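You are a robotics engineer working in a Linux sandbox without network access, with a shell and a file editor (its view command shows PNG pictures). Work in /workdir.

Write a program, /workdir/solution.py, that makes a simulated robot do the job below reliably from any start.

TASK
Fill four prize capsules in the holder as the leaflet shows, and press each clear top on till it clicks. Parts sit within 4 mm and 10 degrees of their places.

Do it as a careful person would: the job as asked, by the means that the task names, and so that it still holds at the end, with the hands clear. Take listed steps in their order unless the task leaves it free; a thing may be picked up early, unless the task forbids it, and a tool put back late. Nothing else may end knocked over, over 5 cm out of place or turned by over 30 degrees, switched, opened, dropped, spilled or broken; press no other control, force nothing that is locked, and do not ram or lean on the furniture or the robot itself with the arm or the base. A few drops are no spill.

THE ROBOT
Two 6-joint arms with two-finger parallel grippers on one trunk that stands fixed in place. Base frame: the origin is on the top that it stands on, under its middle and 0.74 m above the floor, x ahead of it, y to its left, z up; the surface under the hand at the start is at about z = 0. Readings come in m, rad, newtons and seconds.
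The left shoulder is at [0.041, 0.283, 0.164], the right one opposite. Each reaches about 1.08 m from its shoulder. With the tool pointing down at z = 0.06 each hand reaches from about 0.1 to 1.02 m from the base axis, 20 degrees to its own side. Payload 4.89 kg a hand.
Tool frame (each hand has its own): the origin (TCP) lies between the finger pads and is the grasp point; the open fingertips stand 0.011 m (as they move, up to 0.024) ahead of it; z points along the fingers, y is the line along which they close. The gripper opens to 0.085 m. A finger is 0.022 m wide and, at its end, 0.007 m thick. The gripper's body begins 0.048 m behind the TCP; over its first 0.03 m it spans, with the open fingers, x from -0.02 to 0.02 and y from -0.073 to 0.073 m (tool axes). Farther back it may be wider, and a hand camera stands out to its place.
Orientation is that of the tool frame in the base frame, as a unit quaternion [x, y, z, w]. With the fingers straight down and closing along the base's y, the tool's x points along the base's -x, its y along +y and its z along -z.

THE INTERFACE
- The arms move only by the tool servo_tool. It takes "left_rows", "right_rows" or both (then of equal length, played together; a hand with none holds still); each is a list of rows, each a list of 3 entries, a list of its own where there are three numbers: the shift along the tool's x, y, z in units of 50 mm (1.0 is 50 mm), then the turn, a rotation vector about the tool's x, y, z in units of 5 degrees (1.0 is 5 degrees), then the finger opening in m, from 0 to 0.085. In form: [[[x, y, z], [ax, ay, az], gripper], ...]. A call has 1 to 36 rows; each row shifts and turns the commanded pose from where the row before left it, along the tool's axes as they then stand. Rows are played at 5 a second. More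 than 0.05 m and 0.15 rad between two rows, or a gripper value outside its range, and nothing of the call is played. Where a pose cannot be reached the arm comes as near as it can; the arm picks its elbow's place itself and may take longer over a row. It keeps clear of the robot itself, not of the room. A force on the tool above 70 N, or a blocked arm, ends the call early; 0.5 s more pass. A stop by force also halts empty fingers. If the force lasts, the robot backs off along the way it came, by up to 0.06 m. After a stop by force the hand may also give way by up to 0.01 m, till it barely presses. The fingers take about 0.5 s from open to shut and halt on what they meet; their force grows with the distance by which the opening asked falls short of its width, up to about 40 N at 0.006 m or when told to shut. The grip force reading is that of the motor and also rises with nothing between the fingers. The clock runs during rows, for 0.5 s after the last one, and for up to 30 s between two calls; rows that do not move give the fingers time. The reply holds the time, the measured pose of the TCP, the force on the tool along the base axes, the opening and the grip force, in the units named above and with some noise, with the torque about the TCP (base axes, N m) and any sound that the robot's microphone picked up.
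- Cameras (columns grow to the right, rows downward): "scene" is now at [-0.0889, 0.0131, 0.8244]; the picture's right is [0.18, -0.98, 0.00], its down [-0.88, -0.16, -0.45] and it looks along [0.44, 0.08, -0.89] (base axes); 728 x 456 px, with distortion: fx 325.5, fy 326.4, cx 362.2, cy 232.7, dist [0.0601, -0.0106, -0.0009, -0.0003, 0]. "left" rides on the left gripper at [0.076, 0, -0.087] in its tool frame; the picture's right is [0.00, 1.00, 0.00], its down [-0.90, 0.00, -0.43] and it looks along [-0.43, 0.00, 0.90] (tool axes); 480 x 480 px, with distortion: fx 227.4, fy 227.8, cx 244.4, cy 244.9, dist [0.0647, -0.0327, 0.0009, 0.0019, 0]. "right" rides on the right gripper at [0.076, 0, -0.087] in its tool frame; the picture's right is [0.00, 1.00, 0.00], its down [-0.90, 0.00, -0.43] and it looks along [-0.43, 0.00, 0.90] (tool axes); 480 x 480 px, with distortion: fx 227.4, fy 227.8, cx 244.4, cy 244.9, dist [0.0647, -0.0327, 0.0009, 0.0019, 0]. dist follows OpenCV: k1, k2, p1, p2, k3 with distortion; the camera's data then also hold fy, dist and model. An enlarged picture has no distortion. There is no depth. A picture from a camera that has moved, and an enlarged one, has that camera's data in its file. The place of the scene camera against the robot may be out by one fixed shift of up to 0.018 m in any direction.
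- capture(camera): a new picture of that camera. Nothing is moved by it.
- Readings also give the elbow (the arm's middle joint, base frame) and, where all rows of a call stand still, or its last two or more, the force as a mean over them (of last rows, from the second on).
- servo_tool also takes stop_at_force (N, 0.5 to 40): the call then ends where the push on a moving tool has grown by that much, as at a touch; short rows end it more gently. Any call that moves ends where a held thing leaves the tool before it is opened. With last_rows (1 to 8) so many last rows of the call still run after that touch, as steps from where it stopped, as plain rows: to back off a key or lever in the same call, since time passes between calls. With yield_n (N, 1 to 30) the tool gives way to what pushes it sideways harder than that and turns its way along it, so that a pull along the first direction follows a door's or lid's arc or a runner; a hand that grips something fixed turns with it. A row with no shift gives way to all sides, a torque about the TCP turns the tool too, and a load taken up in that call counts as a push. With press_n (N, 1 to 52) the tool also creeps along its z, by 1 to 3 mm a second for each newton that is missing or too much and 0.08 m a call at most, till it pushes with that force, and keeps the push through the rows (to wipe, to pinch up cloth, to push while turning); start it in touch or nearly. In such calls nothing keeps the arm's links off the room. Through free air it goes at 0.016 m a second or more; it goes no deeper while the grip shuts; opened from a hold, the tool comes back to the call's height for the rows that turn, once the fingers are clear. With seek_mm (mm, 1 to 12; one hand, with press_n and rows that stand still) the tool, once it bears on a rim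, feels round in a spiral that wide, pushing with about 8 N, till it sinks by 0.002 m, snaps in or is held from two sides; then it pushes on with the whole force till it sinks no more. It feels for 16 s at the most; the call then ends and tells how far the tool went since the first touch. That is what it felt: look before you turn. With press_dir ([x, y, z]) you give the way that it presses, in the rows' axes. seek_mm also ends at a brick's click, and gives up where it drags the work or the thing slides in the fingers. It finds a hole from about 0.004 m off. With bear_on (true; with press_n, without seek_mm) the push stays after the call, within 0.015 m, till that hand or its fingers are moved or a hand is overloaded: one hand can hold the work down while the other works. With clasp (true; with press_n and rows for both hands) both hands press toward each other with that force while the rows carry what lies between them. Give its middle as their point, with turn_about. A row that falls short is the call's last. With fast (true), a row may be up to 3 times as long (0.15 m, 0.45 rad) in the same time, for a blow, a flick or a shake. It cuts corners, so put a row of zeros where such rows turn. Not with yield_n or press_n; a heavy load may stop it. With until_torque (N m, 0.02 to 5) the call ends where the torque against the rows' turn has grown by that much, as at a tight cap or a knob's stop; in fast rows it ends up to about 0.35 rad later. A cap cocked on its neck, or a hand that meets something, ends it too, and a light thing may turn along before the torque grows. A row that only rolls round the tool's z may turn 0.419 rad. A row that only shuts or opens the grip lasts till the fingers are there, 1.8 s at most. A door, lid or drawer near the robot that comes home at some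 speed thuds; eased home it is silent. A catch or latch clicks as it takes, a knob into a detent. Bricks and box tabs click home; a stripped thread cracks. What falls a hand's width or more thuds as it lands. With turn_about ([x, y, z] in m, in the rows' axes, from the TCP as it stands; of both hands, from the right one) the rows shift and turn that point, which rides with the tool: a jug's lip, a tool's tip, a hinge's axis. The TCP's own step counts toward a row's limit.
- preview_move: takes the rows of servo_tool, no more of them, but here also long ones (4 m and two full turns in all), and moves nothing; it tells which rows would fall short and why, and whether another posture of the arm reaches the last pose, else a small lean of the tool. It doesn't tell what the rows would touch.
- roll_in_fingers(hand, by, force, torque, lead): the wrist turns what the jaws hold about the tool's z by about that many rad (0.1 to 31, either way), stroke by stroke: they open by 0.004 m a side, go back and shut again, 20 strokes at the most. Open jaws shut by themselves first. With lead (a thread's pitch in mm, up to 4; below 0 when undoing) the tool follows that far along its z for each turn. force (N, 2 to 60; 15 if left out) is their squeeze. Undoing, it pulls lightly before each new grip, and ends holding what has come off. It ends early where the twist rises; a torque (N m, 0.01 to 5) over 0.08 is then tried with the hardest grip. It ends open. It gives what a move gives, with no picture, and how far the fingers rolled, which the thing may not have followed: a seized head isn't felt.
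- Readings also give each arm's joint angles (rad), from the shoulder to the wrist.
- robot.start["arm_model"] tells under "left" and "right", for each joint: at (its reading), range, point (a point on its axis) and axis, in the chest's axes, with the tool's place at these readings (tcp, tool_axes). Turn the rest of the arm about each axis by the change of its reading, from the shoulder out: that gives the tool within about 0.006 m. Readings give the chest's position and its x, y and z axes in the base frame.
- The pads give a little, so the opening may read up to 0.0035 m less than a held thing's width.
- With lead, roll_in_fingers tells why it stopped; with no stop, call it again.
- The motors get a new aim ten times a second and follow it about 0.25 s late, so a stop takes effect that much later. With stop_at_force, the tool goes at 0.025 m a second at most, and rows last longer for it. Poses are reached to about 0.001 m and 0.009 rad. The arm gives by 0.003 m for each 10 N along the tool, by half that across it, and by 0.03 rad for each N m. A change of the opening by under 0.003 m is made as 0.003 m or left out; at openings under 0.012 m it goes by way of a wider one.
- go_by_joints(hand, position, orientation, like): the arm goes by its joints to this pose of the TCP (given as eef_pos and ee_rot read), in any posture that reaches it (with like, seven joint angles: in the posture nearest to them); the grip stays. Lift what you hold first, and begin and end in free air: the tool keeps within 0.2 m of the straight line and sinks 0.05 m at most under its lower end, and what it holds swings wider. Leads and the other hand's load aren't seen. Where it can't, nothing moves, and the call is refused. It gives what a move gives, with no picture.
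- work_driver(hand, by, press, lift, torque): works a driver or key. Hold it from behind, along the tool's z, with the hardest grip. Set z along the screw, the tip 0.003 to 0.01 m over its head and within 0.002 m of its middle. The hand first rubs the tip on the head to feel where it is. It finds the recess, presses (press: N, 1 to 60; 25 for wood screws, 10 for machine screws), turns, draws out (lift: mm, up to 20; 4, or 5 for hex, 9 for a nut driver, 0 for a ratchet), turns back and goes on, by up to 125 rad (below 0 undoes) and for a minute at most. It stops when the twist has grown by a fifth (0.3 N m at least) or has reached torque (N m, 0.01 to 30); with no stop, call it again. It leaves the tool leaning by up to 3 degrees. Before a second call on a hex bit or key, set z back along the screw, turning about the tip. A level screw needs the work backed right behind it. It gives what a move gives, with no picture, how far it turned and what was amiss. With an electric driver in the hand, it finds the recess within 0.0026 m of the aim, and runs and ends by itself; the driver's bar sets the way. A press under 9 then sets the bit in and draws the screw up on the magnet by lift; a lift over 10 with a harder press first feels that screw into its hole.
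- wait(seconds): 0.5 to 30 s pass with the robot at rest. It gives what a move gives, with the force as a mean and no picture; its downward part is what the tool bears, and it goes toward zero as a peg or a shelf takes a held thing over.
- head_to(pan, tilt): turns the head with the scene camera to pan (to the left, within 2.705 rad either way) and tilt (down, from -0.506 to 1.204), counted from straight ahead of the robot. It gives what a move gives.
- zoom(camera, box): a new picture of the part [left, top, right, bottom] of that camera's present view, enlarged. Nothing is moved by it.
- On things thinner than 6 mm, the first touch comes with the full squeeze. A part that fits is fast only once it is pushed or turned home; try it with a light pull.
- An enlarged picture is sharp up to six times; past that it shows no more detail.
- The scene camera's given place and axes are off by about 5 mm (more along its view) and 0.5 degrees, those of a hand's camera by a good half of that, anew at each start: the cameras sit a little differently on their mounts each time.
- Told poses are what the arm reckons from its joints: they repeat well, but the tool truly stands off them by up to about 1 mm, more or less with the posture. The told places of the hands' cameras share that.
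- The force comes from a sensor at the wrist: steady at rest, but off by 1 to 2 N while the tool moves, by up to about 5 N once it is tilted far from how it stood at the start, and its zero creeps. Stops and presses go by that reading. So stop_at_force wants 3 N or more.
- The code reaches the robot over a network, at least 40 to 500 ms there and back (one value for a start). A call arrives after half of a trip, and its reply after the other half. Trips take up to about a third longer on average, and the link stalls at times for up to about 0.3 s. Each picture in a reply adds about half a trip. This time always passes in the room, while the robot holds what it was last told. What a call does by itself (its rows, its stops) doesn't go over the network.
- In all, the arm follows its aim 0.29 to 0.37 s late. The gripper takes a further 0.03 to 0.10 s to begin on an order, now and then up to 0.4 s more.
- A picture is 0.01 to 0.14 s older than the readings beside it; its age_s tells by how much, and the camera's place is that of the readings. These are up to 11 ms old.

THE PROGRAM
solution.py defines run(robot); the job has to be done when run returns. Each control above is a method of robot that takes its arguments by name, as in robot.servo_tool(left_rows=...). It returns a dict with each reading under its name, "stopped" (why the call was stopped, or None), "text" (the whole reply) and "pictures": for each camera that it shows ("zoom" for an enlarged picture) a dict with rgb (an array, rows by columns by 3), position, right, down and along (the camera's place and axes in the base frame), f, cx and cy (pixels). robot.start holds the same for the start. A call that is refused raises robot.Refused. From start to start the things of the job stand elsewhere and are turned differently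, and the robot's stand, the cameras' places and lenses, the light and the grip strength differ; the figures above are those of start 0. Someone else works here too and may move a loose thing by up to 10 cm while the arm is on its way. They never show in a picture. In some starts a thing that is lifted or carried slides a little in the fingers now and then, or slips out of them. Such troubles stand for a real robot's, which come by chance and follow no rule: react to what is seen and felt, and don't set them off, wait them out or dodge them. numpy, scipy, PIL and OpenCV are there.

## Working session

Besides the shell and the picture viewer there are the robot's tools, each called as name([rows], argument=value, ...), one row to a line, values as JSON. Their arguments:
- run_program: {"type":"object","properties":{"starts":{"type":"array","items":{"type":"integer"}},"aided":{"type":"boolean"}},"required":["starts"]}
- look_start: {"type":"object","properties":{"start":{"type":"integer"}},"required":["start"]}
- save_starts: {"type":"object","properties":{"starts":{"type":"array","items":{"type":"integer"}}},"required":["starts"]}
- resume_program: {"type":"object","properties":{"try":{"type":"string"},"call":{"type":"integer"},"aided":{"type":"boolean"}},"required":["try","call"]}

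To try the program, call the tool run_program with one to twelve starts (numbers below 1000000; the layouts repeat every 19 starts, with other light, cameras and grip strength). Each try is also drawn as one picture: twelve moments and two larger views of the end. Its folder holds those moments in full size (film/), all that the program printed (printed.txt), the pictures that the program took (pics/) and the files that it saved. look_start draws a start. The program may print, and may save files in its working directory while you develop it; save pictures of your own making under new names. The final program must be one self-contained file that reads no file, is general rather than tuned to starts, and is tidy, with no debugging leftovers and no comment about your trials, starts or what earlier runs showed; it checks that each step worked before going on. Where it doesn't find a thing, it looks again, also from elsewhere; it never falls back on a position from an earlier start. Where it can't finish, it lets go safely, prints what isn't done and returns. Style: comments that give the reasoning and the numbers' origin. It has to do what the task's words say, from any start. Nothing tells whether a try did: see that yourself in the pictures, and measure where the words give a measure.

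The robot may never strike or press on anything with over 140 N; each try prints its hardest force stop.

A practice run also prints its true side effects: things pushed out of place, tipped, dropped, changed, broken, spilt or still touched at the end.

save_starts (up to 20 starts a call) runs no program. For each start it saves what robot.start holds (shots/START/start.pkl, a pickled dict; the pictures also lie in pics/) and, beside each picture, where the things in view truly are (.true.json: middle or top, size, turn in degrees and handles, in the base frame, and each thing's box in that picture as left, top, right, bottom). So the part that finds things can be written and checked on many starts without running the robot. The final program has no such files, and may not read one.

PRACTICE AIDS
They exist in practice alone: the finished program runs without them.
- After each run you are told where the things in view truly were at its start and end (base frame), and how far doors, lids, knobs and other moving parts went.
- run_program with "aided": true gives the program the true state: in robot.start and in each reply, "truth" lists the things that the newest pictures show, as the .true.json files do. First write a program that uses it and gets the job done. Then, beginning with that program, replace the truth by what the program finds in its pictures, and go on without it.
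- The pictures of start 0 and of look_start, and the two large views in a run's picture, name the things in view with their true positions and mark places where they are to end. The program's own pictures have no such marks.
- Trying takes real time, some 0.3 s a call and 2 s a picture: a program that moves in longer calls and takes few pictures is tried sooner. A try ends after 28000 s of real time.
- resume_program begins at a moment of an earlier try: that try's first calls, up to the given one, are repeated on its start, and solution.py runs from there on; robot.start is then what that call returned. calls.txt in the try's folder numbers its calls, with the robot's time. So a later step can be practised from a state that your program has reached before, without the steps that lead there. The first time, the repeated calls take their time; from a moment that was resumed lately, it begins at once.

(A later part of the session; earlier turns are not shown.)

resume_program(try="050_start116", call=355, aided=true)

```text
start 116: the program ran to its end; ended at 1046 s after 256 calls; force stops 0; side effects: none; picture: runs/059_start116/film.png
truly, at the start (base frame, m): capsule cup middle [0.216, 0.116, 0.014], turned -112.0 degrees; dice prize middle [0.053, -0.076, 0.009], turned -115.0 degrees; capsule cup middle [0.133, 0.248, 0.014], turned 101.0 degrees; heart prize middle [0.206, -0.266, 0.008], turned -17.0 degrees; capsule cup middle [0.304, 0.184, 0.014], turned 59.0 degrees; flower prize middle [0.149, 0.132, 0.008], turned 51.0 degrees; capsule cup middle [0.337, 0.331, 0.014], turned -172.0 degrees; star prize middle [0.254, -0.1, 0.008], turned 29.0 degrees; capsule top middle [0.384, -0.311, 0.014], turned 148.0 degrees; capsule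 top middle [0.052, -0.132, 0.014], turned -99.0 degrees; capsule top middle [0.311, -0.2, 0.014], turned 53.0 degrees; capsule top middle [0.059, -0.226, 0.014], turned -125.0 degrees; leaflet middle [0.485, 0.017, 0.133], turned -88.0 degrees; twine reel middle [0.52, 0.48, 0.03], turned -180.0 degrees; twine reel middle [0.52, -0.48, 0.03], turned -100.0 degrees
truly, at the end (base frame, m): capsule cup middle [0.148, 0.042, 0.022], turned -107.0 degrees; dice prize middle [0.147, 0.042, 0.021], turned -87.0 degrees; capsule cup middle [0.148, -0.043, 0.022], turned 29.0 degrees; heart prize middle [0.147, -0.043, 0.02], turned -88.0 degrees; capsule cup middle [0.196, 0.056, 0.027], turned 55.0 degrees; flower prize middle [0.194, 0.058, 0.023], turned -96.0 degrees; capsule cup middle [0.232, -0.042, 0.022], turned -171.0 degrees; star prize middle [0.234, -0.043, 0.02], turned -90.0 degrees; capsule top middle [0.232, -0.042, 0.045], turned -180.0 degrees; capsule top middle [0.23, 0.042, 0.035], turned -116.0 degrees; capsule top middle [0.245, 0.037, 0.031], turned 73.0 degrees; capsule top middle [0.19, -0.018, 0.024], turned -179.0 degrees; case cover middle [0.292, 0.688, 0.058], turned -90.0 degrees; twine reel middle [0.51, 0.59, 0.03], turned -140.0 degrees; twine reel middle [0.52, -0.48, 0.03], turned -100.0 degrees
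```

```bash
cd /workdir; python3 tmp/s2.py 059 | cut -c1-260; grep "ROUND\|Stopped\|CAP\|Trying" runs/059*/log.txt | grep -v slipped | cut -c1-150 | uniq -c
```

```text
== 059_start116
   [375] CHAOS top [0.042 0.043] | .40 34mm 0/49 | False | .46 144mm 0/49 | False | False | False | .94 1mm 0/0 | 395 pick top
   [450] CHAOS top [ 0.032 -0.062] | .35 40mm 0/0 | False | False | .54 145mm 0/111 | False | .89 2mm 0/0 | 467 pick top
   [475] CHAOS top [ 0.037 -0.058] | .35 51mm 0/0 | False | False | .53 143mm 0/111 | False | .92 2mm 0/0 | 492 pick top
   [520] CHAOS top [-0.043  0.042] | .48 143mm 0/157 | False | .41 14mm 0/157 | False | survey | .43 144mm 0/157 | False | .37 11mm 180/157 | False | survey | .48 142mm 0/111 | False | .37 11mm 0/157 | False
   Stopped: no top is to be seen.  Not done: a top clicked on the pink cup; a top clicked on the blue cup.
      1 Stopped: no top is to be seen.  Not done: a top clicked on the pink cup; a top clicked on the blue cup.
```

```bash
cd /workdir; ls; ls dev; wc -l dev/*.py; ls runs | tail -20
```

```text
dev
pics
runs
shots
solution.py
start0
tmp
a_head.py
b1_view.py
b2_parts.py
base0.py
build.sh
c_move.py
d_survey.py
e_job.py
ed.py
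mock.py
off.py
rec.py
resume.py
tools.py
x_base.py
x_drop.py
x_drop2.py
x_exp1.py
x_exp2.py
x_heart.py
x_jolt.py
x_rounds.py
x_tumble.py
z_debug.py
    68 dev/a_head.py
   168 dev/b1_view.py
   337 dev/b2_parts.py
    63 dev/base0.py
   320 dev/c_move.py
   234 dev/d_survey.py
   685 dev/e_job.py
     7 dev/ed.py
    74 dev/mock.py
    15 dev/off.py
    24 dev/rec.py
     7 dev/resume.py
     9 dev/tools.py
    87 dev/x_base.py
    61 dev/x_drop.py
    97 dev/x_drop2.py
   134 dev/x_exp1.py
    43 dev/x_exp2.py
    48 dev/x_heart.py
    50 dev/x_jolt.py
    26 dev/x_rounds.py
     6 dev/x_tumble.py
   302 dev/z_debug.py
  2865 total
052_start116
053_start116
054_start116
055_start111
055_start113
055_start121
055_start122
055_start123
055_start124
055_start125
055_start126
055_start127
055_start128
056_start111
056_start129
056_start130
056_start131
057_start122
058_start122
059_start116
```

```bash
cd /workdir; cat dev/e_job.py
```

```text
# ------------------------------------------------------------------ the job

YAWS = np.radians(np.arange(-270, 271, 10))
HOVER = 0.05        # this far short of a grip the part is in the middle of the camera's view
REACH = 0.0095      # how far the fingertips go past a part's waist, if the floor allows
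CARRY = 0.042       # the height of a carried part's foot: just over the cups in the holder
LIP = PLATE_TOP + CUP_HEIGHT

# Fingers that hold a prize don't fit into a cup, and from the lip it would fall 16 mm and bounce.
# So it is taken by its tail with the pads' very edge, and the hand then leans: the pads' corner
# dips into the cup, and the prize hangs there nose down, 3 to 5 mm over the floor.
# Each has directions (degrees) that can be its nose, chosen for narrow, nearly parallel flanks;
# how far behind its middle the pads end, and its width there; the lean; and how far ahead of the
# cup's middle the corner must be for nose and fingers to clear the lip by 1 mm.
Tail = collections.namedtuple('Tail', 'noses behind width lean ahead')
TAILS = {'heart': Tail((47, -47), 0.0, 0.021, 0.55, 0.0023),
         'die': Tail(range(0, 360, 90), 0.001, 0.018, 0.45, 0.003),
         'star': Tail(range(0, 360, 72), 0.005, 0.0173, 0.55, 0.0005),
         'flower': Tail(range(0, 360, 72), 0.004, 0.0178, 0.55, 0.0015)}
DIP = 0.0045        # a finger is thin only for its last 6 mm

# The end is the hand's (yaw, pitch) when it lets go; with no yaw the part goes to the table.
Plan = collections.namedtuple('Plan', 'cost hand grip width end')


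def in_sight(slant, distance):
    """The point of the tool frame at that distance from the camera and that angle to the fingers."""
    return CAMERA_PLACE + distance * np.array([-np.sin(slant), 0.0, np.cos(slant)])


def open_for(thing):
    """An opening that leaves about 6 mm on each side."""
    return thing.model.width + 0.013


def off_middle(points, yaw):
    """How far along the closing line the origin lies from halfway between pads that meet these points."""
    extent = points @ heading(yaw + np.pi / 2)
    return -(extent.max() + extent.min()) / 2


def windings(yaws, period):
    """All the yaws within the wrist's range that differ from these by whole periods."""
    yaws = (wrapped(np.array(yaws), period) + period * np.arange(-2, 3)[:, None]).ravel()
    return yaws[abs(yaws) < YAWS[-1]]


def grip_pose(thing, floor, reach, yaw, pitch):
    """The pose whose fingertips go past the thing's waist by that reach, if the floor allows.

    A leaning finger dips a corner; the thing is then taken nearer to that corner.
    """
    waist = thing.place + thing.model.waist * thing.axes[:, 2]
    height, dip, level = waist[2] - floor - 0.0018, abs(np.sin(pitch)), np.cos(pitch)
    corner = min(0.011, (height - 0.001 * level) / (dip + 1e-9))
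    reach = min(reach, (height - corner * dip) / level)
    return pose_with(np.array([np.sign(pitch) * (corner - 0.011), off_middle(thing.model.points @ thing.axes.T, yaw),
                               fingertip(thing.model.width) - reach]), waist, yaw, pitch)


def pad_corner(kind, lean):
    """Between the pads that hold a prize, the corner that dips when the hand leans that way."""
    return np.array([-0.011 * np.sign(lean), 0.0, fingertip(TAILS[kind].width)])


def tail_grip(thing, yaw, lean):
    """The upright pose that takes a prize by the upper 5.5 mm of its tail."""
    nose, behind = np.sign(lean) * heading(yaw), TAILS[thing.kind].behind
    points = thing.model.points @ thing.axes.T
    aside = off_middle(points[points @ nose < 0.001 - behind], yaw)
    return pose_with(pad_corner(thing.kind, lean) + [0.0, aside, 0.0],
                     thing.place - behind * nose + (points[..., 2].max() - 0.0055) * UP, yaw)


def square_yaws(kind, axes):
    """The hand's yaws at which the pads sit square on a part with these axes."""
    if kind not in PRIZES:
        return YAWS
    # The heart is narrowest along its axis and across its slanting sides.
    angles = {'heart': (90, 42, 138, 0), 'die': (0, 90)}.get(kind, (18, 54, 90, 126, 162))
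    # On its side it is gripped along its face, so that it can be rolled flat.
    return windings(yaw_of(axes) + np.radians((0,) if on_its_side(axes) else angles), np.pi)


class Job:
    """The leaflet's steps.  Only one arm is out at a time, and the other one parked."""

    def __init__(self, robot):
        self.robot, self.table = robot, Table(robot)
        self.hand = self.table.hands[0]
        self.sought, self.scene = None, np.zeros(3)     # the part in work, and where it was last known to be
        self.misses = []        # such pairs that led to trouble
        self.cups = {}          # how far each cup stands from the middle of its ring
        self.reopened = collections.Counter()
        self.faults = {}        # for each prize that cannot be put right, what is wrong with it

    def use(self, hand):
        if hand is not self.hand:
            self.hand.park()
            self.hand = hand
        return hand

    # -------------------------------------------------------------- looking about

    def view_pose(self, point, slant, distance, gap, yaw=None, pitch=0.0):
        """A free pose with that point in plain sight, as near to that yaw and pitch as can be."""
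        hand = self.hand
        poses = np.array([pose_with(in_sight(slant, distance), point, each, lean)
                          for each in YAWS for lean in pitch + np.array([0, 0.2, -0.2, 0.4, -0.4])])
        cost = (hand.choice(poses, gap) + abs(poses[:, 3] - (hand.pose[3] if yaw is None else yaw))
                + 4 * abs(poses[:, 4] - pitch))
        rays = np.linspace(point, poses[:, :3] + tool_axes(poses) @ CAMERA_PLACE, 15, axis=1)
        cost += 6 * (np.minimum(to_mast(rays), self.table.to_fixtures(rays))[:, 3:].min(1) < 0.02)
        if np.isinf(cost.min()):
            raise Trouble(f'the {hand.name} hand cannot look at {np.round(point, 2)}')
        return poses[cost.argmin()]

    def views_from(self, poses):
        views = []
        for pose in poses:
            with contextlib.suppress(Trouble):      # the other views make up for one
                self.hand.travel(pose() if callable(pose) else pose, gap=0.085)
                views.append(self.hand.look())
        return views

    def survey(self, turn=0.0):
        """Whole pictures of the table, from four poses of each hand that keep over the leaflet."""
        views = []
        for hand in sorted(self.table.hands, key=lambda hand: hand is not self.hand):
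            self.use(hand)
            poses = np.array([[0.3, 0.4, 0.24, turn, 0.45], [0.47, 0.38, 0.27, turn, 0.2],
                              [0.44, 0.1, 0.27, turn, 0.2], [0.24, 0.14, 0.24, turn, 0.45]])
            seen = self.views_from(poses * [1, hand.side, 1, hand.side, 1])
            if not seen:
                raise Trouble(f'the {hand.name} hand cannot get over the table')
            if hand.grey is None:
                hand.grey = np.median([view.rgb[:FINGER_ROW] for view in seen], (0, 1, 2))
            views += seen
        return views

    def look_over(self, point, yaw=None):
        """A whole picture of the 15 cm round a point."""
        self.hand.travel(self.view_pose(np.r_[point[:2], 0.0], 0.12, 0.27, 0.085, yaw), gap=0.085)
        return self.hand.look()

    def comb(self):
        """Pictures from lower down and from other sides than those of the survey."""
        views = []
        for hand in sorted(self.table.hands, key=lambda hand: hand is not self.hand):
            self.use(hand)
            for x, y in ((0.2, 0.5), (0.45, 0.45), (0.4, 0.15), (0.15, 0.25), (0.0, 0.18), (0.12, 0.03)):
                with contextlib.suppress(Trouble):
                    views.append(self.look_over([x, hand.side * y], -hand.side * 1.2))
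        return views

    def calibrate(self):
        """Looks at the empty holder from four sides, to place it and to correct the camera."""
        hand, middle = self.hand, on_holder(self.table.holder, PLATE_TOP * UP)
        for turn in (0.0, 0.5):
            views = []
            for yaw, slant, pitch in ((-2.0, 0.1, 0.0), (-0.7, 0.22, 0.3), (0.6, 0.1, 0.0), (1.9, 0.22, 0.2)):
                with contextlib.suppress(Trouble):
                    hand.travel(self.view_pose(middle, slant, 0.2, 0.085, hand.side * (yaw + turn), pitch))
                    views.append(hand.look(middle, 0.1))
            if len(views) >= 3:
                holder, mount, share = fit_holder(views, self.table.holder)
                if share > 0.7:
                    hand.holder, hand.mount, self.table.holder = holder, mount, holder
                    return
        raise Trouble(f'the {hand.name} camera cannot be calibrated on the holder')

    def prepare(self):
        table, views = self.table, []
        for hand in table.hands:
            # The hands start over the leaflet: first up, then out to the sides.
            hand.play(np.r_[hand.place[:2], 0.36, 0.0, 0.0], hand.parking)
        for turn in (0.0, -0.5, 0.5):
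            views += self.survey(turn)
            chart = Chart(views, table)
            table.holder = chart.holder()
            table.leaflet = None if table.holder is None else chart.leaflet(table.holder)
            if table.leaflet is not None:
                break
        else:
            raise Trouble('the holder and the leaflet are not both to be seen')
        for hand in sorted(table.hands, key=lambda hand: hand is not self.hand):
            self.use(hand)
            self.calibrate()
        table.note([view.use_mount(view.hand.mount) for view in views])

    def look_into(self, colour, radius=0.036):
        """An enlargement of what stands on a ring.  From straight above, the lamps would glare on it."""
        middle = ring_middle(self.hand.holder, colour) + 0.012 * UP
        self.hand.travel(self.view_pose(middle, 0.25, 0.15, self.hand.gap))
        return self.hand.look(middle, radius)

    def top_on(self, view, colour):
        """The sight of a top on that cup.  It shows only by its sheen, but there is just one way for it to lie."""
        there = veiled(view, self.seat(self.hand, colour, colour))
        return Sight(self.seat(self.hand, 'top', colour), np.eye(3), float(there))

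    def rummage(self, kind):
        """Looks for a part on the holder from close by; among its colours the survey can't tell one."""
        table, hand = self.table, self.hand
        for colour in sorted(RINGS, key=lambda colour: length(ring_middle(hand.holder, colour) - self.scene)):
            if ('top', colour) in table.placed:
                continue
            view, middle = self.look_into(colour, 0.06), ring_middle(hand.holder, colour)
            sights = [measure(view, kind, middle, PLATE_TOP)]
            if colour in table.built and kind not in RINGS:
                sights.append(self.top_on(view, colour) if kind == 'top' else
                              measure(view, kind, middle, PLATE_TOP + CUP_FLOOR))
            sight = max(sights, key=lambda sight: sight.quality)
            if sight.quality > 0.55:
                table.loose = [thing for thing in table.loose if length((thing.place - sight.place)[:2]) > 0.015]
                table.loose.append(Thing(kind, sight.place, 1.0))
                return

    def find(self, kind, colour):
        """The likeliest thing of that kind, and of the tops the nearest to that ring."""
        ring = ring_middle(self.table.holder, colour)

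        def belief(thing):
            doubts = sum(sought == kind and length(place - thing.place) < 0.02 for sought, place in self.misses)
            return min(thing.score, 0.8) * 0.6 ** doubts
        for search, least in ((None, 0.45), (self.survey, 0.3), (self.comb, 0.0)):
            if search:
                self.table.note(search())
                self.rummage(kind)
            things = [thing for thing in self.table.loose if thing.kind == kind and belief(thing) > least]
            if things:
                thing = max(things, key=lambda thing: belief(thing) - 0.3 * length(thing.place - ring))
                self.sought, self.scene = kind, thing.place
                return thing
        raise Stuck(f'no {kind} is to be seen')

    def inspect(self, thing, view=None):
        """Measures a loose thing in that view, or from where the hand is."""
        table, kind = self.table, thing.kind
        view = view or self.hand.look(thing.place, thing.model.radius + 0.018)
        if kind == 'top' and table.ring_at(thing.place):
            sight = self.top_on(view, table.ring_at(thing.place))
        else:
            sight = measure(view, kind, thing.place, table.floor_under(kind, thing.place), thing.looks)
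        if sight.quality < 0.45 or length((sight.place - thing.place)[:2]) > 0.05:
            table.loose.remove(thing)
            raise Trouble(f'the {kind} is not where it was seen')
        if kind not in PRIZES:
            thing.keyed = kind != 'top' or sight.axes[2, 2] > 0.9 and sight.quality > 0.85 or len(thing.looks) > 2
        elif kind == 'heart':
            # Its faces are alike, so it is taken to have rolled as little as may be.
            if np.trace(thing.axes.T @ sight.axes) < np.trace(thing.axes.T @ sight.axes * [1, -1, -1]):
                sight = sight._replace(axes=sight.axes * [1, -1, -1]) if sight.axes[2, 2] < 0.5 else sight
        elif sight.axes[2, 2] > 0.9:
            # A cup hides the loop and the die's sides; there, its front is kept track of.
            in_cup = table.ring_at(sight.place)
            turn = None if in_cup else 0.0 if kind == 'die' else loop_side(view, kind, sight)
            change = yaw_of(thing.axes) - yaw_of(sight.axes)
            if turn is None and thing.keyed and (in_cup or length(sight.place - thing.place) < 0.005):
                turn = change - wrapped(change, thing.model.period)
            thing.keyed = turn is not None
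            sight = sight._replace(axes=sight.axes @ about_z(turn or 0.0))
        else:
            thing.keyed = False
        thing.place, thing.axes, thing.score = sight.place, sight.axes, 1.0
        table.loose = [other for other in table.loose
                       if other is thing or length((other.place - thing.place)[:2]) > 0.015]

    # -------------------------------------------------------------- moving parts

    def grip_costs(self, hand, thing, grips):
        cost = sum(hand.choice(backed(grips, back), open_for(thing), thing) for back in (0, HOVER)) / 2
        # Changing arms takes time, and an arm works best on its own side.
        return (cost + 0.3 * abs(grips[:, 3] - hand.pose[3]) + (hand is not self.hand)
                + 12 * max(0.0, -hand.side * thing.place[1] - 0.05))

    def grips(self, hand, thing, yaws, pitches, reach):
        """Poses for gripping a thing by its waist, and what each costs."""
        floor = thing.place[2] - thing.model.depth(thing.axes)
        poses = np.array([grip_pose(thing, floor, reach, yaw, pitch) for yaw in yaws for pitch in pitches])
< truncated lines 283-411 >
...e, thing.looks = thing.place, []
        held = hand.gap
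        if in_cup:
            # Opened by 2.5 mm the fingers would jam in the lip and lift the cup, so they narrow again to leave.
            hand.set_gap(held + 0.0015)
            hand.set_gap(held - 0.002)
        if not in_cup or hand.holds():
            hand.set_gap(held + (0.002 if in_cup else 0.012))
        hand.withdraw(HOVER)

    def set_aside(self, pitch):
        """Sets the load down at that lean, on an open spot from where it can be taken in any way."""
        hand, thing, table = self.hand, self.hand.load, self.table
        spots = GRID[::14, ::14].reshape(-1, 3)
        spots = spots[(table.to_things(spots) > 0.065) & (table.to_fixtures(spots) > 0.06) & (spots[:, 0] > 0.1)]
        far = length(spots[:, :2] - hand.place[:2]) + length(spots[:, :2] - table.holder[:2])
        hand.load = None
        choices = []
        for spot, distance in sorted(zip(spots, far), key=lambda entry: entry[1])[:80]:
            blocked = hand.room(np.array([np.r_[spot[:2], 0.025, yaw, 0.0] for yaw in YAWS[9:45:2]]), 0.064) < 0
            poses = np.array([pose_with(thing.place, spot, yaw, pitch) for yaw in YAWS])
            axes = tool_axes(poses)
            lowest = fingertip(hand.gap) * np.cos(pitch) + 0.011 * abs(np.sin(pitch))
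            poses[:, 2] = max(poses[0, 2] + thing.model.depth(axes[0] @ thing.axes) - 0.001, lowest + 0.001)
            cost = (hand.choice(poses, open_for(thing)) + hand.choice(backed(poses, HOVER), open_for(thing))
                    + hand.choice(raised(poses, CARRY), hand.gap) + 0.3 * abs(YAWS - hand.pose[3]))
            if thing.kind in PRIZES:
                cost += 0.6 * abs(wrapped(np.array([yaw_of(each @ thing.axes) for each in axes]) - table.holder[2]))
            choices.append((cost.min() + 8 * blocked.mean() + 8 * distance, poses[cost.argmin()]))
        hand.load = thing
        cost, pose = min(choices, key=lambda entry: entry[0], default=(np.inf, None))
        if np.isinf(cost):
            raise Trouble(f'there is no room to set the {thing.kind} down')
        hand.travel(raised(pose, CARRY))
        self.put(pose)
        crown = hand.axes @ thing.axes[:, 2]
        if thing.kind not in PRIZES and abs(crown[2]) < 0.5:
            # It stands on its rim and could fall either way.  Rolled on by 16 mm, it swings 40 degrees between the pads.
            hand.play(hand.pose - np.r_[0.016 * crown[:2], 0, 0, 0], step=0.002,
                      press_n=8, press_dir=(-hand.axes[2]).tolist())
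            thing.axes = hand.axes.T
        self.let_go()

    def set_in(self, colour, yaw, lean):
        """Puts the load in its place on that ring.  Returns False if it is held too crookedly."""
        hand, thing = self.hand, self.hand.load

        def end():
            if thing.kind in PRIZES:
                return self.hanging(hand, thing.kind, colour, yaw, lean)
            # A cup is set down in touch.  A top is let go just short, so as not to rock cup and prize.
            short = 0.0007 if thing.kind == 'top' else -0.001
            return pose_with(thing.place, self.seat(hand, thing.kind, colour) + short * UP, yaw)
        pose = end()
        axes = tool_axes(pose)
        foot = pose[2] + axes[2] @ thing.place - thing.model.depth(axes @ thing.axes)
        hand.travel(raised(pose, CARRY - foot))
        self.check_load()
        if -thing.axes[2, 2] < np.cos(0.2):
            return False
        self.put(end())
        self.let_go(thing.kind in PRIZES)
        return True

    def bring(self, thing, colour=None):
        """Moves a thing to that ring, or to a better place on the table where that cannot be done at once."""
        plan = self.approach(thing, colour)
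        if plan is None:
            others = [other for other in self.table.others(thing)
                      if length(other.place - thing.place) < 0.09 and not self.table.ring_at(other.place)]
            if not colour or not others:
                raise Trouble(f'there is no way to grip the {thing.kind}')
            self.bring(min(others, key=lambda other: length(other.place - thing.place)))
            return
        self.pick(thing, plan.grip, plan.width)
        yaw, pitch = plan.end
        if yaw is None or not self.set_in(colour, yaw, pitch):
            self.set_aside(pitch if yaw is None else 0.0)

    # -------------------------------------------------------------- the leaflet's steps
    # Each does what comes next for its part, and enters it as placed once the result is checked.

    def cup_stands(self, view, colour):
        """Whether the cup stands upright in its ring.  Notes how far from the middle."""
        middle = ring_middle(self.hand.holder, colour) + CUP_HEIGHT / 2 * UP
        sight = fit_round(view, colour, middle, np.eye(3), 0.003 * np.eye(3)[:2], 0.03 * np.eye(3)[:2])
        offset = (sight.place - middle)[:2]
        stands = (sight.quality > 0.45 and hollow(view, sight)
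                  and sight.axes[2, 2] > np.cos(0.1) and length(offset) < 0.0025)
        if stands:
            self.cups[colour] = offset
        return stands

    def seat_cup(self, colour):
        cup = self.find(colour, colour)
        if self.table.ring_at(cup.place) == colour and self.cup_stands(self.look_into(colour), colour):
            self.table.enter((colour, colour), cup)
            self.table.built[colour] = LIP
        else:
            self.bring(cup, colour)

    def nudge(self, middle, offset, turn):
        """Drags a prize in its cup with the shut fingertips.  Returns False if they meet it too high up.

        They have 2 mm of play each way inside the lip.  The hand turns about its own axis,
        which swings the prize's offset round as well; the stroke allows for that.
        """
        hand, spin = self.hand, about_z(turn)[:2, :2]
        stroke = -2 * np.linalg.solve(np.eye(2) + spin, spin @ offset)
        stroke *= min(1.0, 0.004 / length(stroke))
        starts = np.array([np.r_[middle[:2] - stroke / 2, LIP + 0.008 + fingertip(0), yaw, 0.0] for yaw in YAWS])
        cost = (hand.choice(starts, 0.0) + hand.choice(starts + [0, 0, 0, turn, 0], 0.0)
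                + abs(YAWS - hand.pose[3]))
        start = starts[cost.argmin()]
        hand.travel(start, gap=0.0)
        reached = hand.land(np.r_[start[:2], middle[2] + 0.0015 + fingertip(0), start[3:]]) < 0.002
        if reached:
            hand.play(still=3, press_n=4)
            hand.play(hand.pose + np.r_[stroke, 0.0, turn, 0.0], step=0.002, press_n=4)
        hand.play(np.r_[hand.pose[:2], start[2], hand.pose[3:]], step=0.01)
        return reached

    def topple(self, prize, way):
        """Lays down a prize that stands on edge in its cup, so that its upper end goes that way.

        Under flat fingertips it would only slide.  So a corner of the leaning fingertips bears on it
        nearly over the edge that it is to tip about, and follows the arc: 11 mm on and 3 mm down.
        """
        hand, spot = self.hand, np.r_[prize.place[:2], prize.post()[2]] + 0.0035 * way
        poses = np.array([pose_with(np.array([-0.011 * np.sign(lean), 0.0, fingertip(0)]), spot, yaw, lean)
                          for lean in (0.55, -0.55)
                          for yaw in windings([np.arctan2(way[1], way[0]) + np.pi * (lean < 0)], 2 * np.pi)])
        pose = poses[(hand.choice(raised(poses, 0.015), 0.0) + 0.3 * abs(poses[:, 3] - hand.pose[3])).argmin()]
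        hand.travel(raised(pose, 0.015), gap=0.0)
        if hand.land(raised(pose, -0.002)) < 0.006:
            hand.play(hand.pose + np.r_[0.011 * way - 0.003 * UP, 0.0, 0.0], step=0.002, stop_at_force=15)
        hand.withdraw(0.025)
        prize.axes = cv2.Rodrigues(np.pi / 2 * np.cross(UP, way))[0] @ prize.axes

    def fill_cup(self, kind):
        colour = PRIZES[kind]
        prize = self.find(kind, colour)
        if self.table.ring_at(prize.place) != colour:
            self.bring(prize, colour)
            return
        for strokes in range(10):
            view = self.look_into(colour)
            if not self.cup_stands(view, colour):
                self.table.loose.remove(prize)
                del self.table.placed[colour, colour], self.table.built[colour]
                raise Trouble(f'the {colour} cup has left its ring')
            self.inspect(prize, view)
            if self.table.ring_at(prize.place) != colour:
                return
            offset = (prize.place - ring_middle(self.hand.holder, colour))[:2]
            turn = wrapped(self.hand.holder[2] - yaw_of(prize.axes), prize.period())
            middle = np.r_[prize.place[:2] - offset, prize.post()[2]]
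            if on_its_side(prize.axes) and kind != 'die':
                # It needs room to fall into, so it is first drawn 6 mm back from the middle.
                offset -= 0.006 * prize.axes[:2, 2]
                if length(offset) < 0.002 or strokes % 3 == 2:
                    self.topple(prize, -prize.axes[:, 2])
                else:
                    self.nudge(middle, offset, 0.0)
            # Allowed are 4 mm and 10 degrees; the rest is kept for errors of measurement and for the top's jolt.
            elif max(length(offset) / 0.0015, abs(turn) / np.radians(3)) > (1.0 if strokes < 4 else 1.6):
                turn = np.clip(turn, -1.2, 1.2)
                if self.nudge(middle, offset, turn):
                    prize.axes = about_z(turn) @ prize.axes
                elif kind != 'die':     # it only looked flat, and leans with its foot up the cup's wall
                    prize.place, prize.axes, _ = Matcher(view, kind, prize.place, True).lying(
                        prize.model.tumbled, PLATE_TOP + CUP_FLOOR)
                    self.topple(prize, -prize.axes[:, 2] * np.sign(prize.axes[:2, 2] @ offset))
            else:
                self.faults.pop(kind, None)
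                if prize.axes[2, 2] < 0.5:
                    self.faults[kind] = f'the {kind} lies wrong side up in its cup, out of the fingers\' reach'
                self.table.enter((kind, colour), prize)
                return
        raise Trouble(f'the {kind} will not stay in the middle of its cup')

    def press_top(self, colour):
        """Presses a top with the shut fingertips, harder and harder.  Returns whether it has clicked."""
        hand, clicks = self.hand, self.table.clicks
        apex = self.seat(hand, 'top', colour) + TOP_HEIGHT / 2 * UP
        poses = np.array([np.r_[apex + (0.012 + fingertip(0)) * UP, yaw, 0.0] for yaw in YAWS])
        above = poses[(hand.choice(poses, 0.0) + abs(YAWS - hand.pose[3])).argmin()]
        hand.travel(above, gap=0.0)
        hand.land(raised(above, -0.017))
        # A top that has caught on the cup's lip stands some 4 mm too high, and one upside down is not felt at all.
        if -0.004 < hand.place[2] - fingertip(0) - apex[2] < 0.002:
            for force in (15, 30, 42, 52):
                if self.table.clicks == clicks:
                    hand.play(still=7, press_n=force)
        hand.play(raised(above, 0.02), step=0.01)
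        return self.table.clicks > clicks

    def close_capsule(self, kind):
        colour, table = PRIZES[kind], self.table
        top = self.find('top', colour)
        if table.ring_at(top.place) != colour:
            self.bring(top, colour)
            return
        # A top that lands off the middle rocks the cup, and this is the last chance to see to the prize.
        view, prize, cup = self.look_into(colour), table.placed[kind, colour], self.seat(self.hand, colour, colour)
        self.inspect(top, view)
        sight = Matcher(unveiled(view, cup), kind, prize.place, True).lying([prize.axes], PLATE_TOP + CUP_FLOOR)
        turn = wrapped(self.hand.holder[2] - yaw_of(sight.axes), prize.model.period)
        jolted = sight.quality < 0.35 or length((sight.place - cup)[:2]) > 0.0027 or abs(turn) > np.radians(6.5)
        if jolted and self.reopened[kind] < 3:      # glare on the top can also feign that
            self.reopened[kind] += 1
            self.bring(top)
            table.loose.append(table.placed.pop((kind, colour)))
        elif self.press_top(colour):
            table.enter(('top', colour), top)
            table.built[colour] = TOP_SEAT + TOP_HEIGHT
        else:
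            self.bring(top, colour)

    def recover(self):
        """Lets go of what is held, gets clear, and looks what has become of the things near by."""
        hand = self.hand
        if hand.load is not None and hand.holds():
            with contextlib.suppress(Trouble):
                self.set_aside(np.clip(np.arctan2(hand.load.axes[0, 2], -hand.load.axes[2, 2]), -0.55, 0.75))
        if hand.load is not None and hand.holds():
            hand.land(raised(hand.pose, -hand.place[2]))
            self.let_go()
        lost, hand.load = hand.load, None
        if lost:
            self.scene = hand.place
        if hand.opening > 0.01 and hand.place[2] < 0.05:
            hand.set_gap(hand.gap + 0.012)
        if hand.place[2] < 0.07:
            hand.withdraw(0.04)
        with contextlib.suppress(Trouble):
            self.table.note([self.look_over(self.scene)])
            if lost and off_plate(self.table.holder, self.scene) < 0.04:
                self.rummage(lost.kind)

    def undone(self):
        """What is left of the leaflet's steps, as (method, part, words)."""
        steps = [((colour, colour), self.seat_cup, colour, f'the {colour} cup on its ring') for colour in RINGS]
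        steps += [((kind, colour), self.fill_cup, kind, f'the {kind} in the {colour} cup')
                  for kind, colour in PRIZES.items()]
        steps += [(('top', colour), self.close_capsule, kind, f'a top clicked on the {colour} cup')
                  for kind, colour in reversed(PRIZES.items())]
        return [step for entry, *step in steps if entry not in self.table.placed]

    def work(self):
        """Keeps at the first step that is not done, recovering from what goes wrong on the way."""
        attempts = collections.Counter()
        while self.undone():
            step, part, words = self.undone()[0]
            attempts[words] += 1
            if attempts[words] > 20:
                raise Stuck(f'20 attempts have not got {words}')
            try:
                step(part)
            except (Trouble, self.robot.Refused) as trouble:
                print(f'Trying again: {trouble}.')
                self.misses.append((self.sought, self.scene))
                self.recover()


def run(robot):
    job = Job(robot)
    try:
        job.prepare()
        job.work()
        print('All four capsules are filled and closed.', *(f'But {fault}.' for fault in job.faults.values()))
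    except (Stuck, Trouble, robot.Refused) as trouble:
        print(f'Stopped: {trouble}.  Not done: {"; ".join(words for _, _, words in job.undone())}.')
    with contextlib.suppress(Trouble, robot.Refused):
        job.hand.park()
```

```bash
cd /workdir; sed -n 280,415p dev/e_job.py
```

```text
        """Poses for gripping a thing by its waist, and what each costs."""
        floor = thing.place[2] - thing.model.depth(thing.axes)
        poses = np.array([grip_pose(thing, floor, reach, yaw, pitch) for yaw in yaws for pitch in pitches])
        return poses, self.grip_costs(hand, thing, poses)

    def seat(self, hand, kind, colour):
        """Where the middle of that ring's cup, or of the top that lies loose on it, belongs."""
        shift, foot = (self.cups[colour], TOP_SEAT) if kind == 'top' else (0.0, PLATE_TOP)
        return np.r_[ring_middle(hand.holder, colour)[:2] + shift, foot + MODELS[kind].depth(np.eye(3))]

    def hanging(self, hand, kind, colour, yaw, lean):
        """The pose in which the hand lets a prize go in that cup."""
        corner = np.r_[ring_middle(hand.holder, colour)[:2] + self.cups[colour], LIP - DIP]
        return pose_with(pad_corner(kind, lean), corner + TAILS[kind].ahead * np.sign(lean) * heading(yaw), yaw, lean)

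    def seating_plan(self, hand, thing, colour):
        """An upright grip that takes a cup or a top straight to its place."""
        grips, cost = self.grips(hand, thing, YAWS, [0.0], REACH)
        tcp = self.seat(hand, thing.kind, colour) + (grips[0, 2] - thing.place[2] + 0.002) * UP
        cost = cost[:, None] + 0.2 * abs(YAWS - grips[:, 3:4]) + hand.choice(
            np.array([np.r_[tcp, yaw, 0.0] for yaw in YAWS]), open_for(thing), thing)
        first, last = np.unravel_index(cost.argmin(), cost.shape)
        return Plan(cost.min(), hand, grips[first], thing.model.width, (YAWS[last], 0.0))

    def hanging_plan(self, hand, thing, colour):
        """A grip by the tail that takes a prize straight into its cup, turned as nearly right as can be."""
        tail, plans = TAILS[thing.kind], []
        for lean in (tail.lean, -tail.lean):
            yaws = windings(yaw_of(thing.axes) + np.radians(tail.noses) + np.pi * (lean < 0), 2 * np.pi)
            grips = np.array([tail_grip(thing, yaw, lean) for yaw in yaws])
            ends = np.array([self.hanging(hand, thing.kind, colour, yaw, lean) for yaw in YAWS])
            turns = YAWS - yaws[:, None]
            miss = wrapped(turns + yaw_of(thing.axes) - hand.holder[2], thing.period())
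            cost = (self.grip_costs(hand, thing, grips)[:, None] + 0.2 * abs(turns) + 2.5 * abs(miss).clip(0.09)
                    + hand.choice(raised(ends, 2 * DIP), tail.width, thing)
                    + hand.choice(backed(ends, HOVER), tail.width, thing))
            first, last = np.unravel_index(cost.argmin(), cost.shape)
            plans.append(Plan(cost.min(), hand, grips[first], tail.width,
                              (YAWS[last] - miss[first, last].clip(-0.09, 0.09), lean)))
        return min(plans, key=lambda plan: plan.cost)

    def aside_plan(self, hand, thing):
        """A grip, leaning if need be, to set the thing down in the open, rolled over if it is tumbled."""
        square = square_yaws(thing.kind, thing.axes)
        plans = []
        # Second best is a grip across a prize's corners, and third a shallow one that keeps above the rings.
        for yaws, reach, extra in ((square, REACH, 0.0), (YAWS, REACH, 2.0), (YAWS, 0.003, 5.0)):
            grips, cost = self.grips(hand, thing, yaws, np.arange(-8, 9) / 10, reach)
            cost = cost + extra + 4 * abs(grips[:, 4])
            grip = grips[cost.argmin()]
            plans.append(Plan(cost.min() + 8, hand, grip, thing.model.width, (None, grip[4])))
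        if thing.axes[2, 2] < 0.5 and thing.place[2] - thing.model.depth(thing.axes) < 0.001:
            # Gripped at one lean and let go at the other, a prize turns by 75 degrees and tips the rest.
            # A round part needs all that the camera's height over the table allows.
            for first, last in itertools.permutations((0.75, -0.55) if thing.kind in PRIZES else (1.05, -0.75)):
                grips, cost = self.grips(hand, thing, square, [first], 0.001)
                ends = tool_axes(np.column_stack([grips[:, :4], np.full(len(grips), last)]))
                rises = np.einsum('nj,nij,i->n', ends[:, 2], tool_axes(grips), thing.axes[:, 2])
                cost[rises < thing.axes[2, 2] + 0.5] = np.inf
                plans.append(Plan(cost.min(), hand, grips[cost.argmin()], thing.model.width, (None, last)))
        return min(plans, key=lambda plan: plan.cost)

    def approach(self, thing, colour):
        """Plans and looks by turns, till the hand hovers over the grip that it is going to take."""
        start = self.hand.pose
        for looks in range(7):
            plans = [self.aside_plan(hand, thing) for hand in self.table.hands]
            if colour and thing.axes[2, 2] > 0.9:
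                direct = self.hanging_plan if thing.kind in PRIZES else self.seating_plan
                plans += [direct(hand, thing, colour) for hand in self.table.hands]
            plan = min(plans, key=lambda plan: plan.cost)
            if np.isinf(plan.cost):
                return None
            hand, hover = plan.hand, backed(plan.grip, HOVER)
            if looks in (1, 2) and not thing.keyed and (thing.axes[2, 2] > 0.9 or thing.kind not in PRIZES):
                # A prize hides its own loop, or a top may be overturned: look from another side.
                with contextlib.suppress(Trouble):      # close to the arm's base there may be no other
                    hand, hover = self.hand, self.view_pose(thing.place, 0.2 if thing.kind in PRIZES else 0.45, 0.15,
                                                            open_for(thing), start[3] + (1.5 if looks == 1 else -1.5))
            elif looks and hand is self.hand and length((hand.pose - hover) / [0.01, 0.01, 0.01, 0.25, 0.1]) < 1:
                return plan
            self.use(hand).travel(hover, gap=open_for(thing))
            self.inspect(thing)
        raise Trouble(f'the {thing.kind} does not look the same twice')

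    def pick(self, thing, grip, width):
        hand, model = self.hand, thing.model
        hand.play(backed(grip, 0.036))
        if hand.land(grip) > 0.003:
            hand.failed.append(grip)
            raise Trouble(f'the fingers met something on their way to the {thing.kind}')
        hand.set_gap(width - 0.004)
        if not hand.holds() or not -0.004 < hand.gap - width < 0.008:
            raise Trouble(f'the fingers missed the {thing.kind}')
        rise = max(0.015, CARRY - (thing.place[2] - model.depth(thing.axes)))
        self.table.loose.remove(thing)
        closing = hand.axes[:, 1]       # along this line the pads have pushed it to where it was meant to be
        place = thing.place + closing * (closing @ (hand.place - grip[:3]))
        thing.place, thing.axes = (place - hand.place) @ hand.axes, hand.axes.T @ thing.axes
        hand.load = thing
        lifts = np.array([raised(backed(hand.pose, back), rise - back * np.cos(grip[4])) for back in (0, 0.025, 0.05)])
        hand.play(raised(hand.pose, 0.006), lifts[(hand.room(lifts, hand.gap) > 0).argmax()], step=0.012)
        self.check_load()

    def check_load(self):
        """Makes sure that the part is still held, and measures how."""
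        hand, thing = self.hand, self.hand.load
        place, axes = hand.place + hand.axes @ thing.place, hand.axes @ thing.axes
        if not hand.holds():
            raise Trouble(f'the {thing.kind} slipped out of the fingers')
        sight = measure_held(hand.look(place, thing.model.radius + 0.012), thing.kind, place, axes, hand.axes)
        if sight.quality > 0.45:
            thing.place, thing.axes = (sight.place - hand.place) @ hand.axes, hand.axes.T @ sight.axes

    def put(self, pose):
        """Lowers the load to that pose, or till it touches.  Returns how far short it ended."""
        self.hand.play(raised(pose, max(0.009, self.hand.place[2] - pose[2] - 0.005)), step=0.01)
        short = self.hand.land(pose)
        if not self.hand.holds():
            raise Trouble(f'the {self.hand.load.kind} slipped out of the fingers')
        return short

    def let_go(self, in_cup=False):
        hand, thing = self.hand, self.hand.load
        thing.place, thing.axes, hand.load = hand.place + hand.axes @ thing.place, hand.axes @ thing.axes, None
        # It comes to rest on whichever side is nearest to lying flat.
        side = abs(thing.axes[2]).argmax()
        down = thing.axes[:, side] * np.sign(thing.axes[2, side])
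        thing.axes = Rotation.align_vectors([UP], [down])[0].as_matrix() @ thing.axes
        thing.place[2] = self.table.floor_under(thing.kind, thing.place) + thing.model.depth(thing.axes)
        self.table.loose.append(thing)
        self.scene, thing.looks = thing.place, []
        held = hand.gap
        if in_cup:
            # Opened by 2.5 mm the fingers would jam in the lip and lift the cup, so they narrow again to leave.
            hand.set_gap(held + 0.0015)
```

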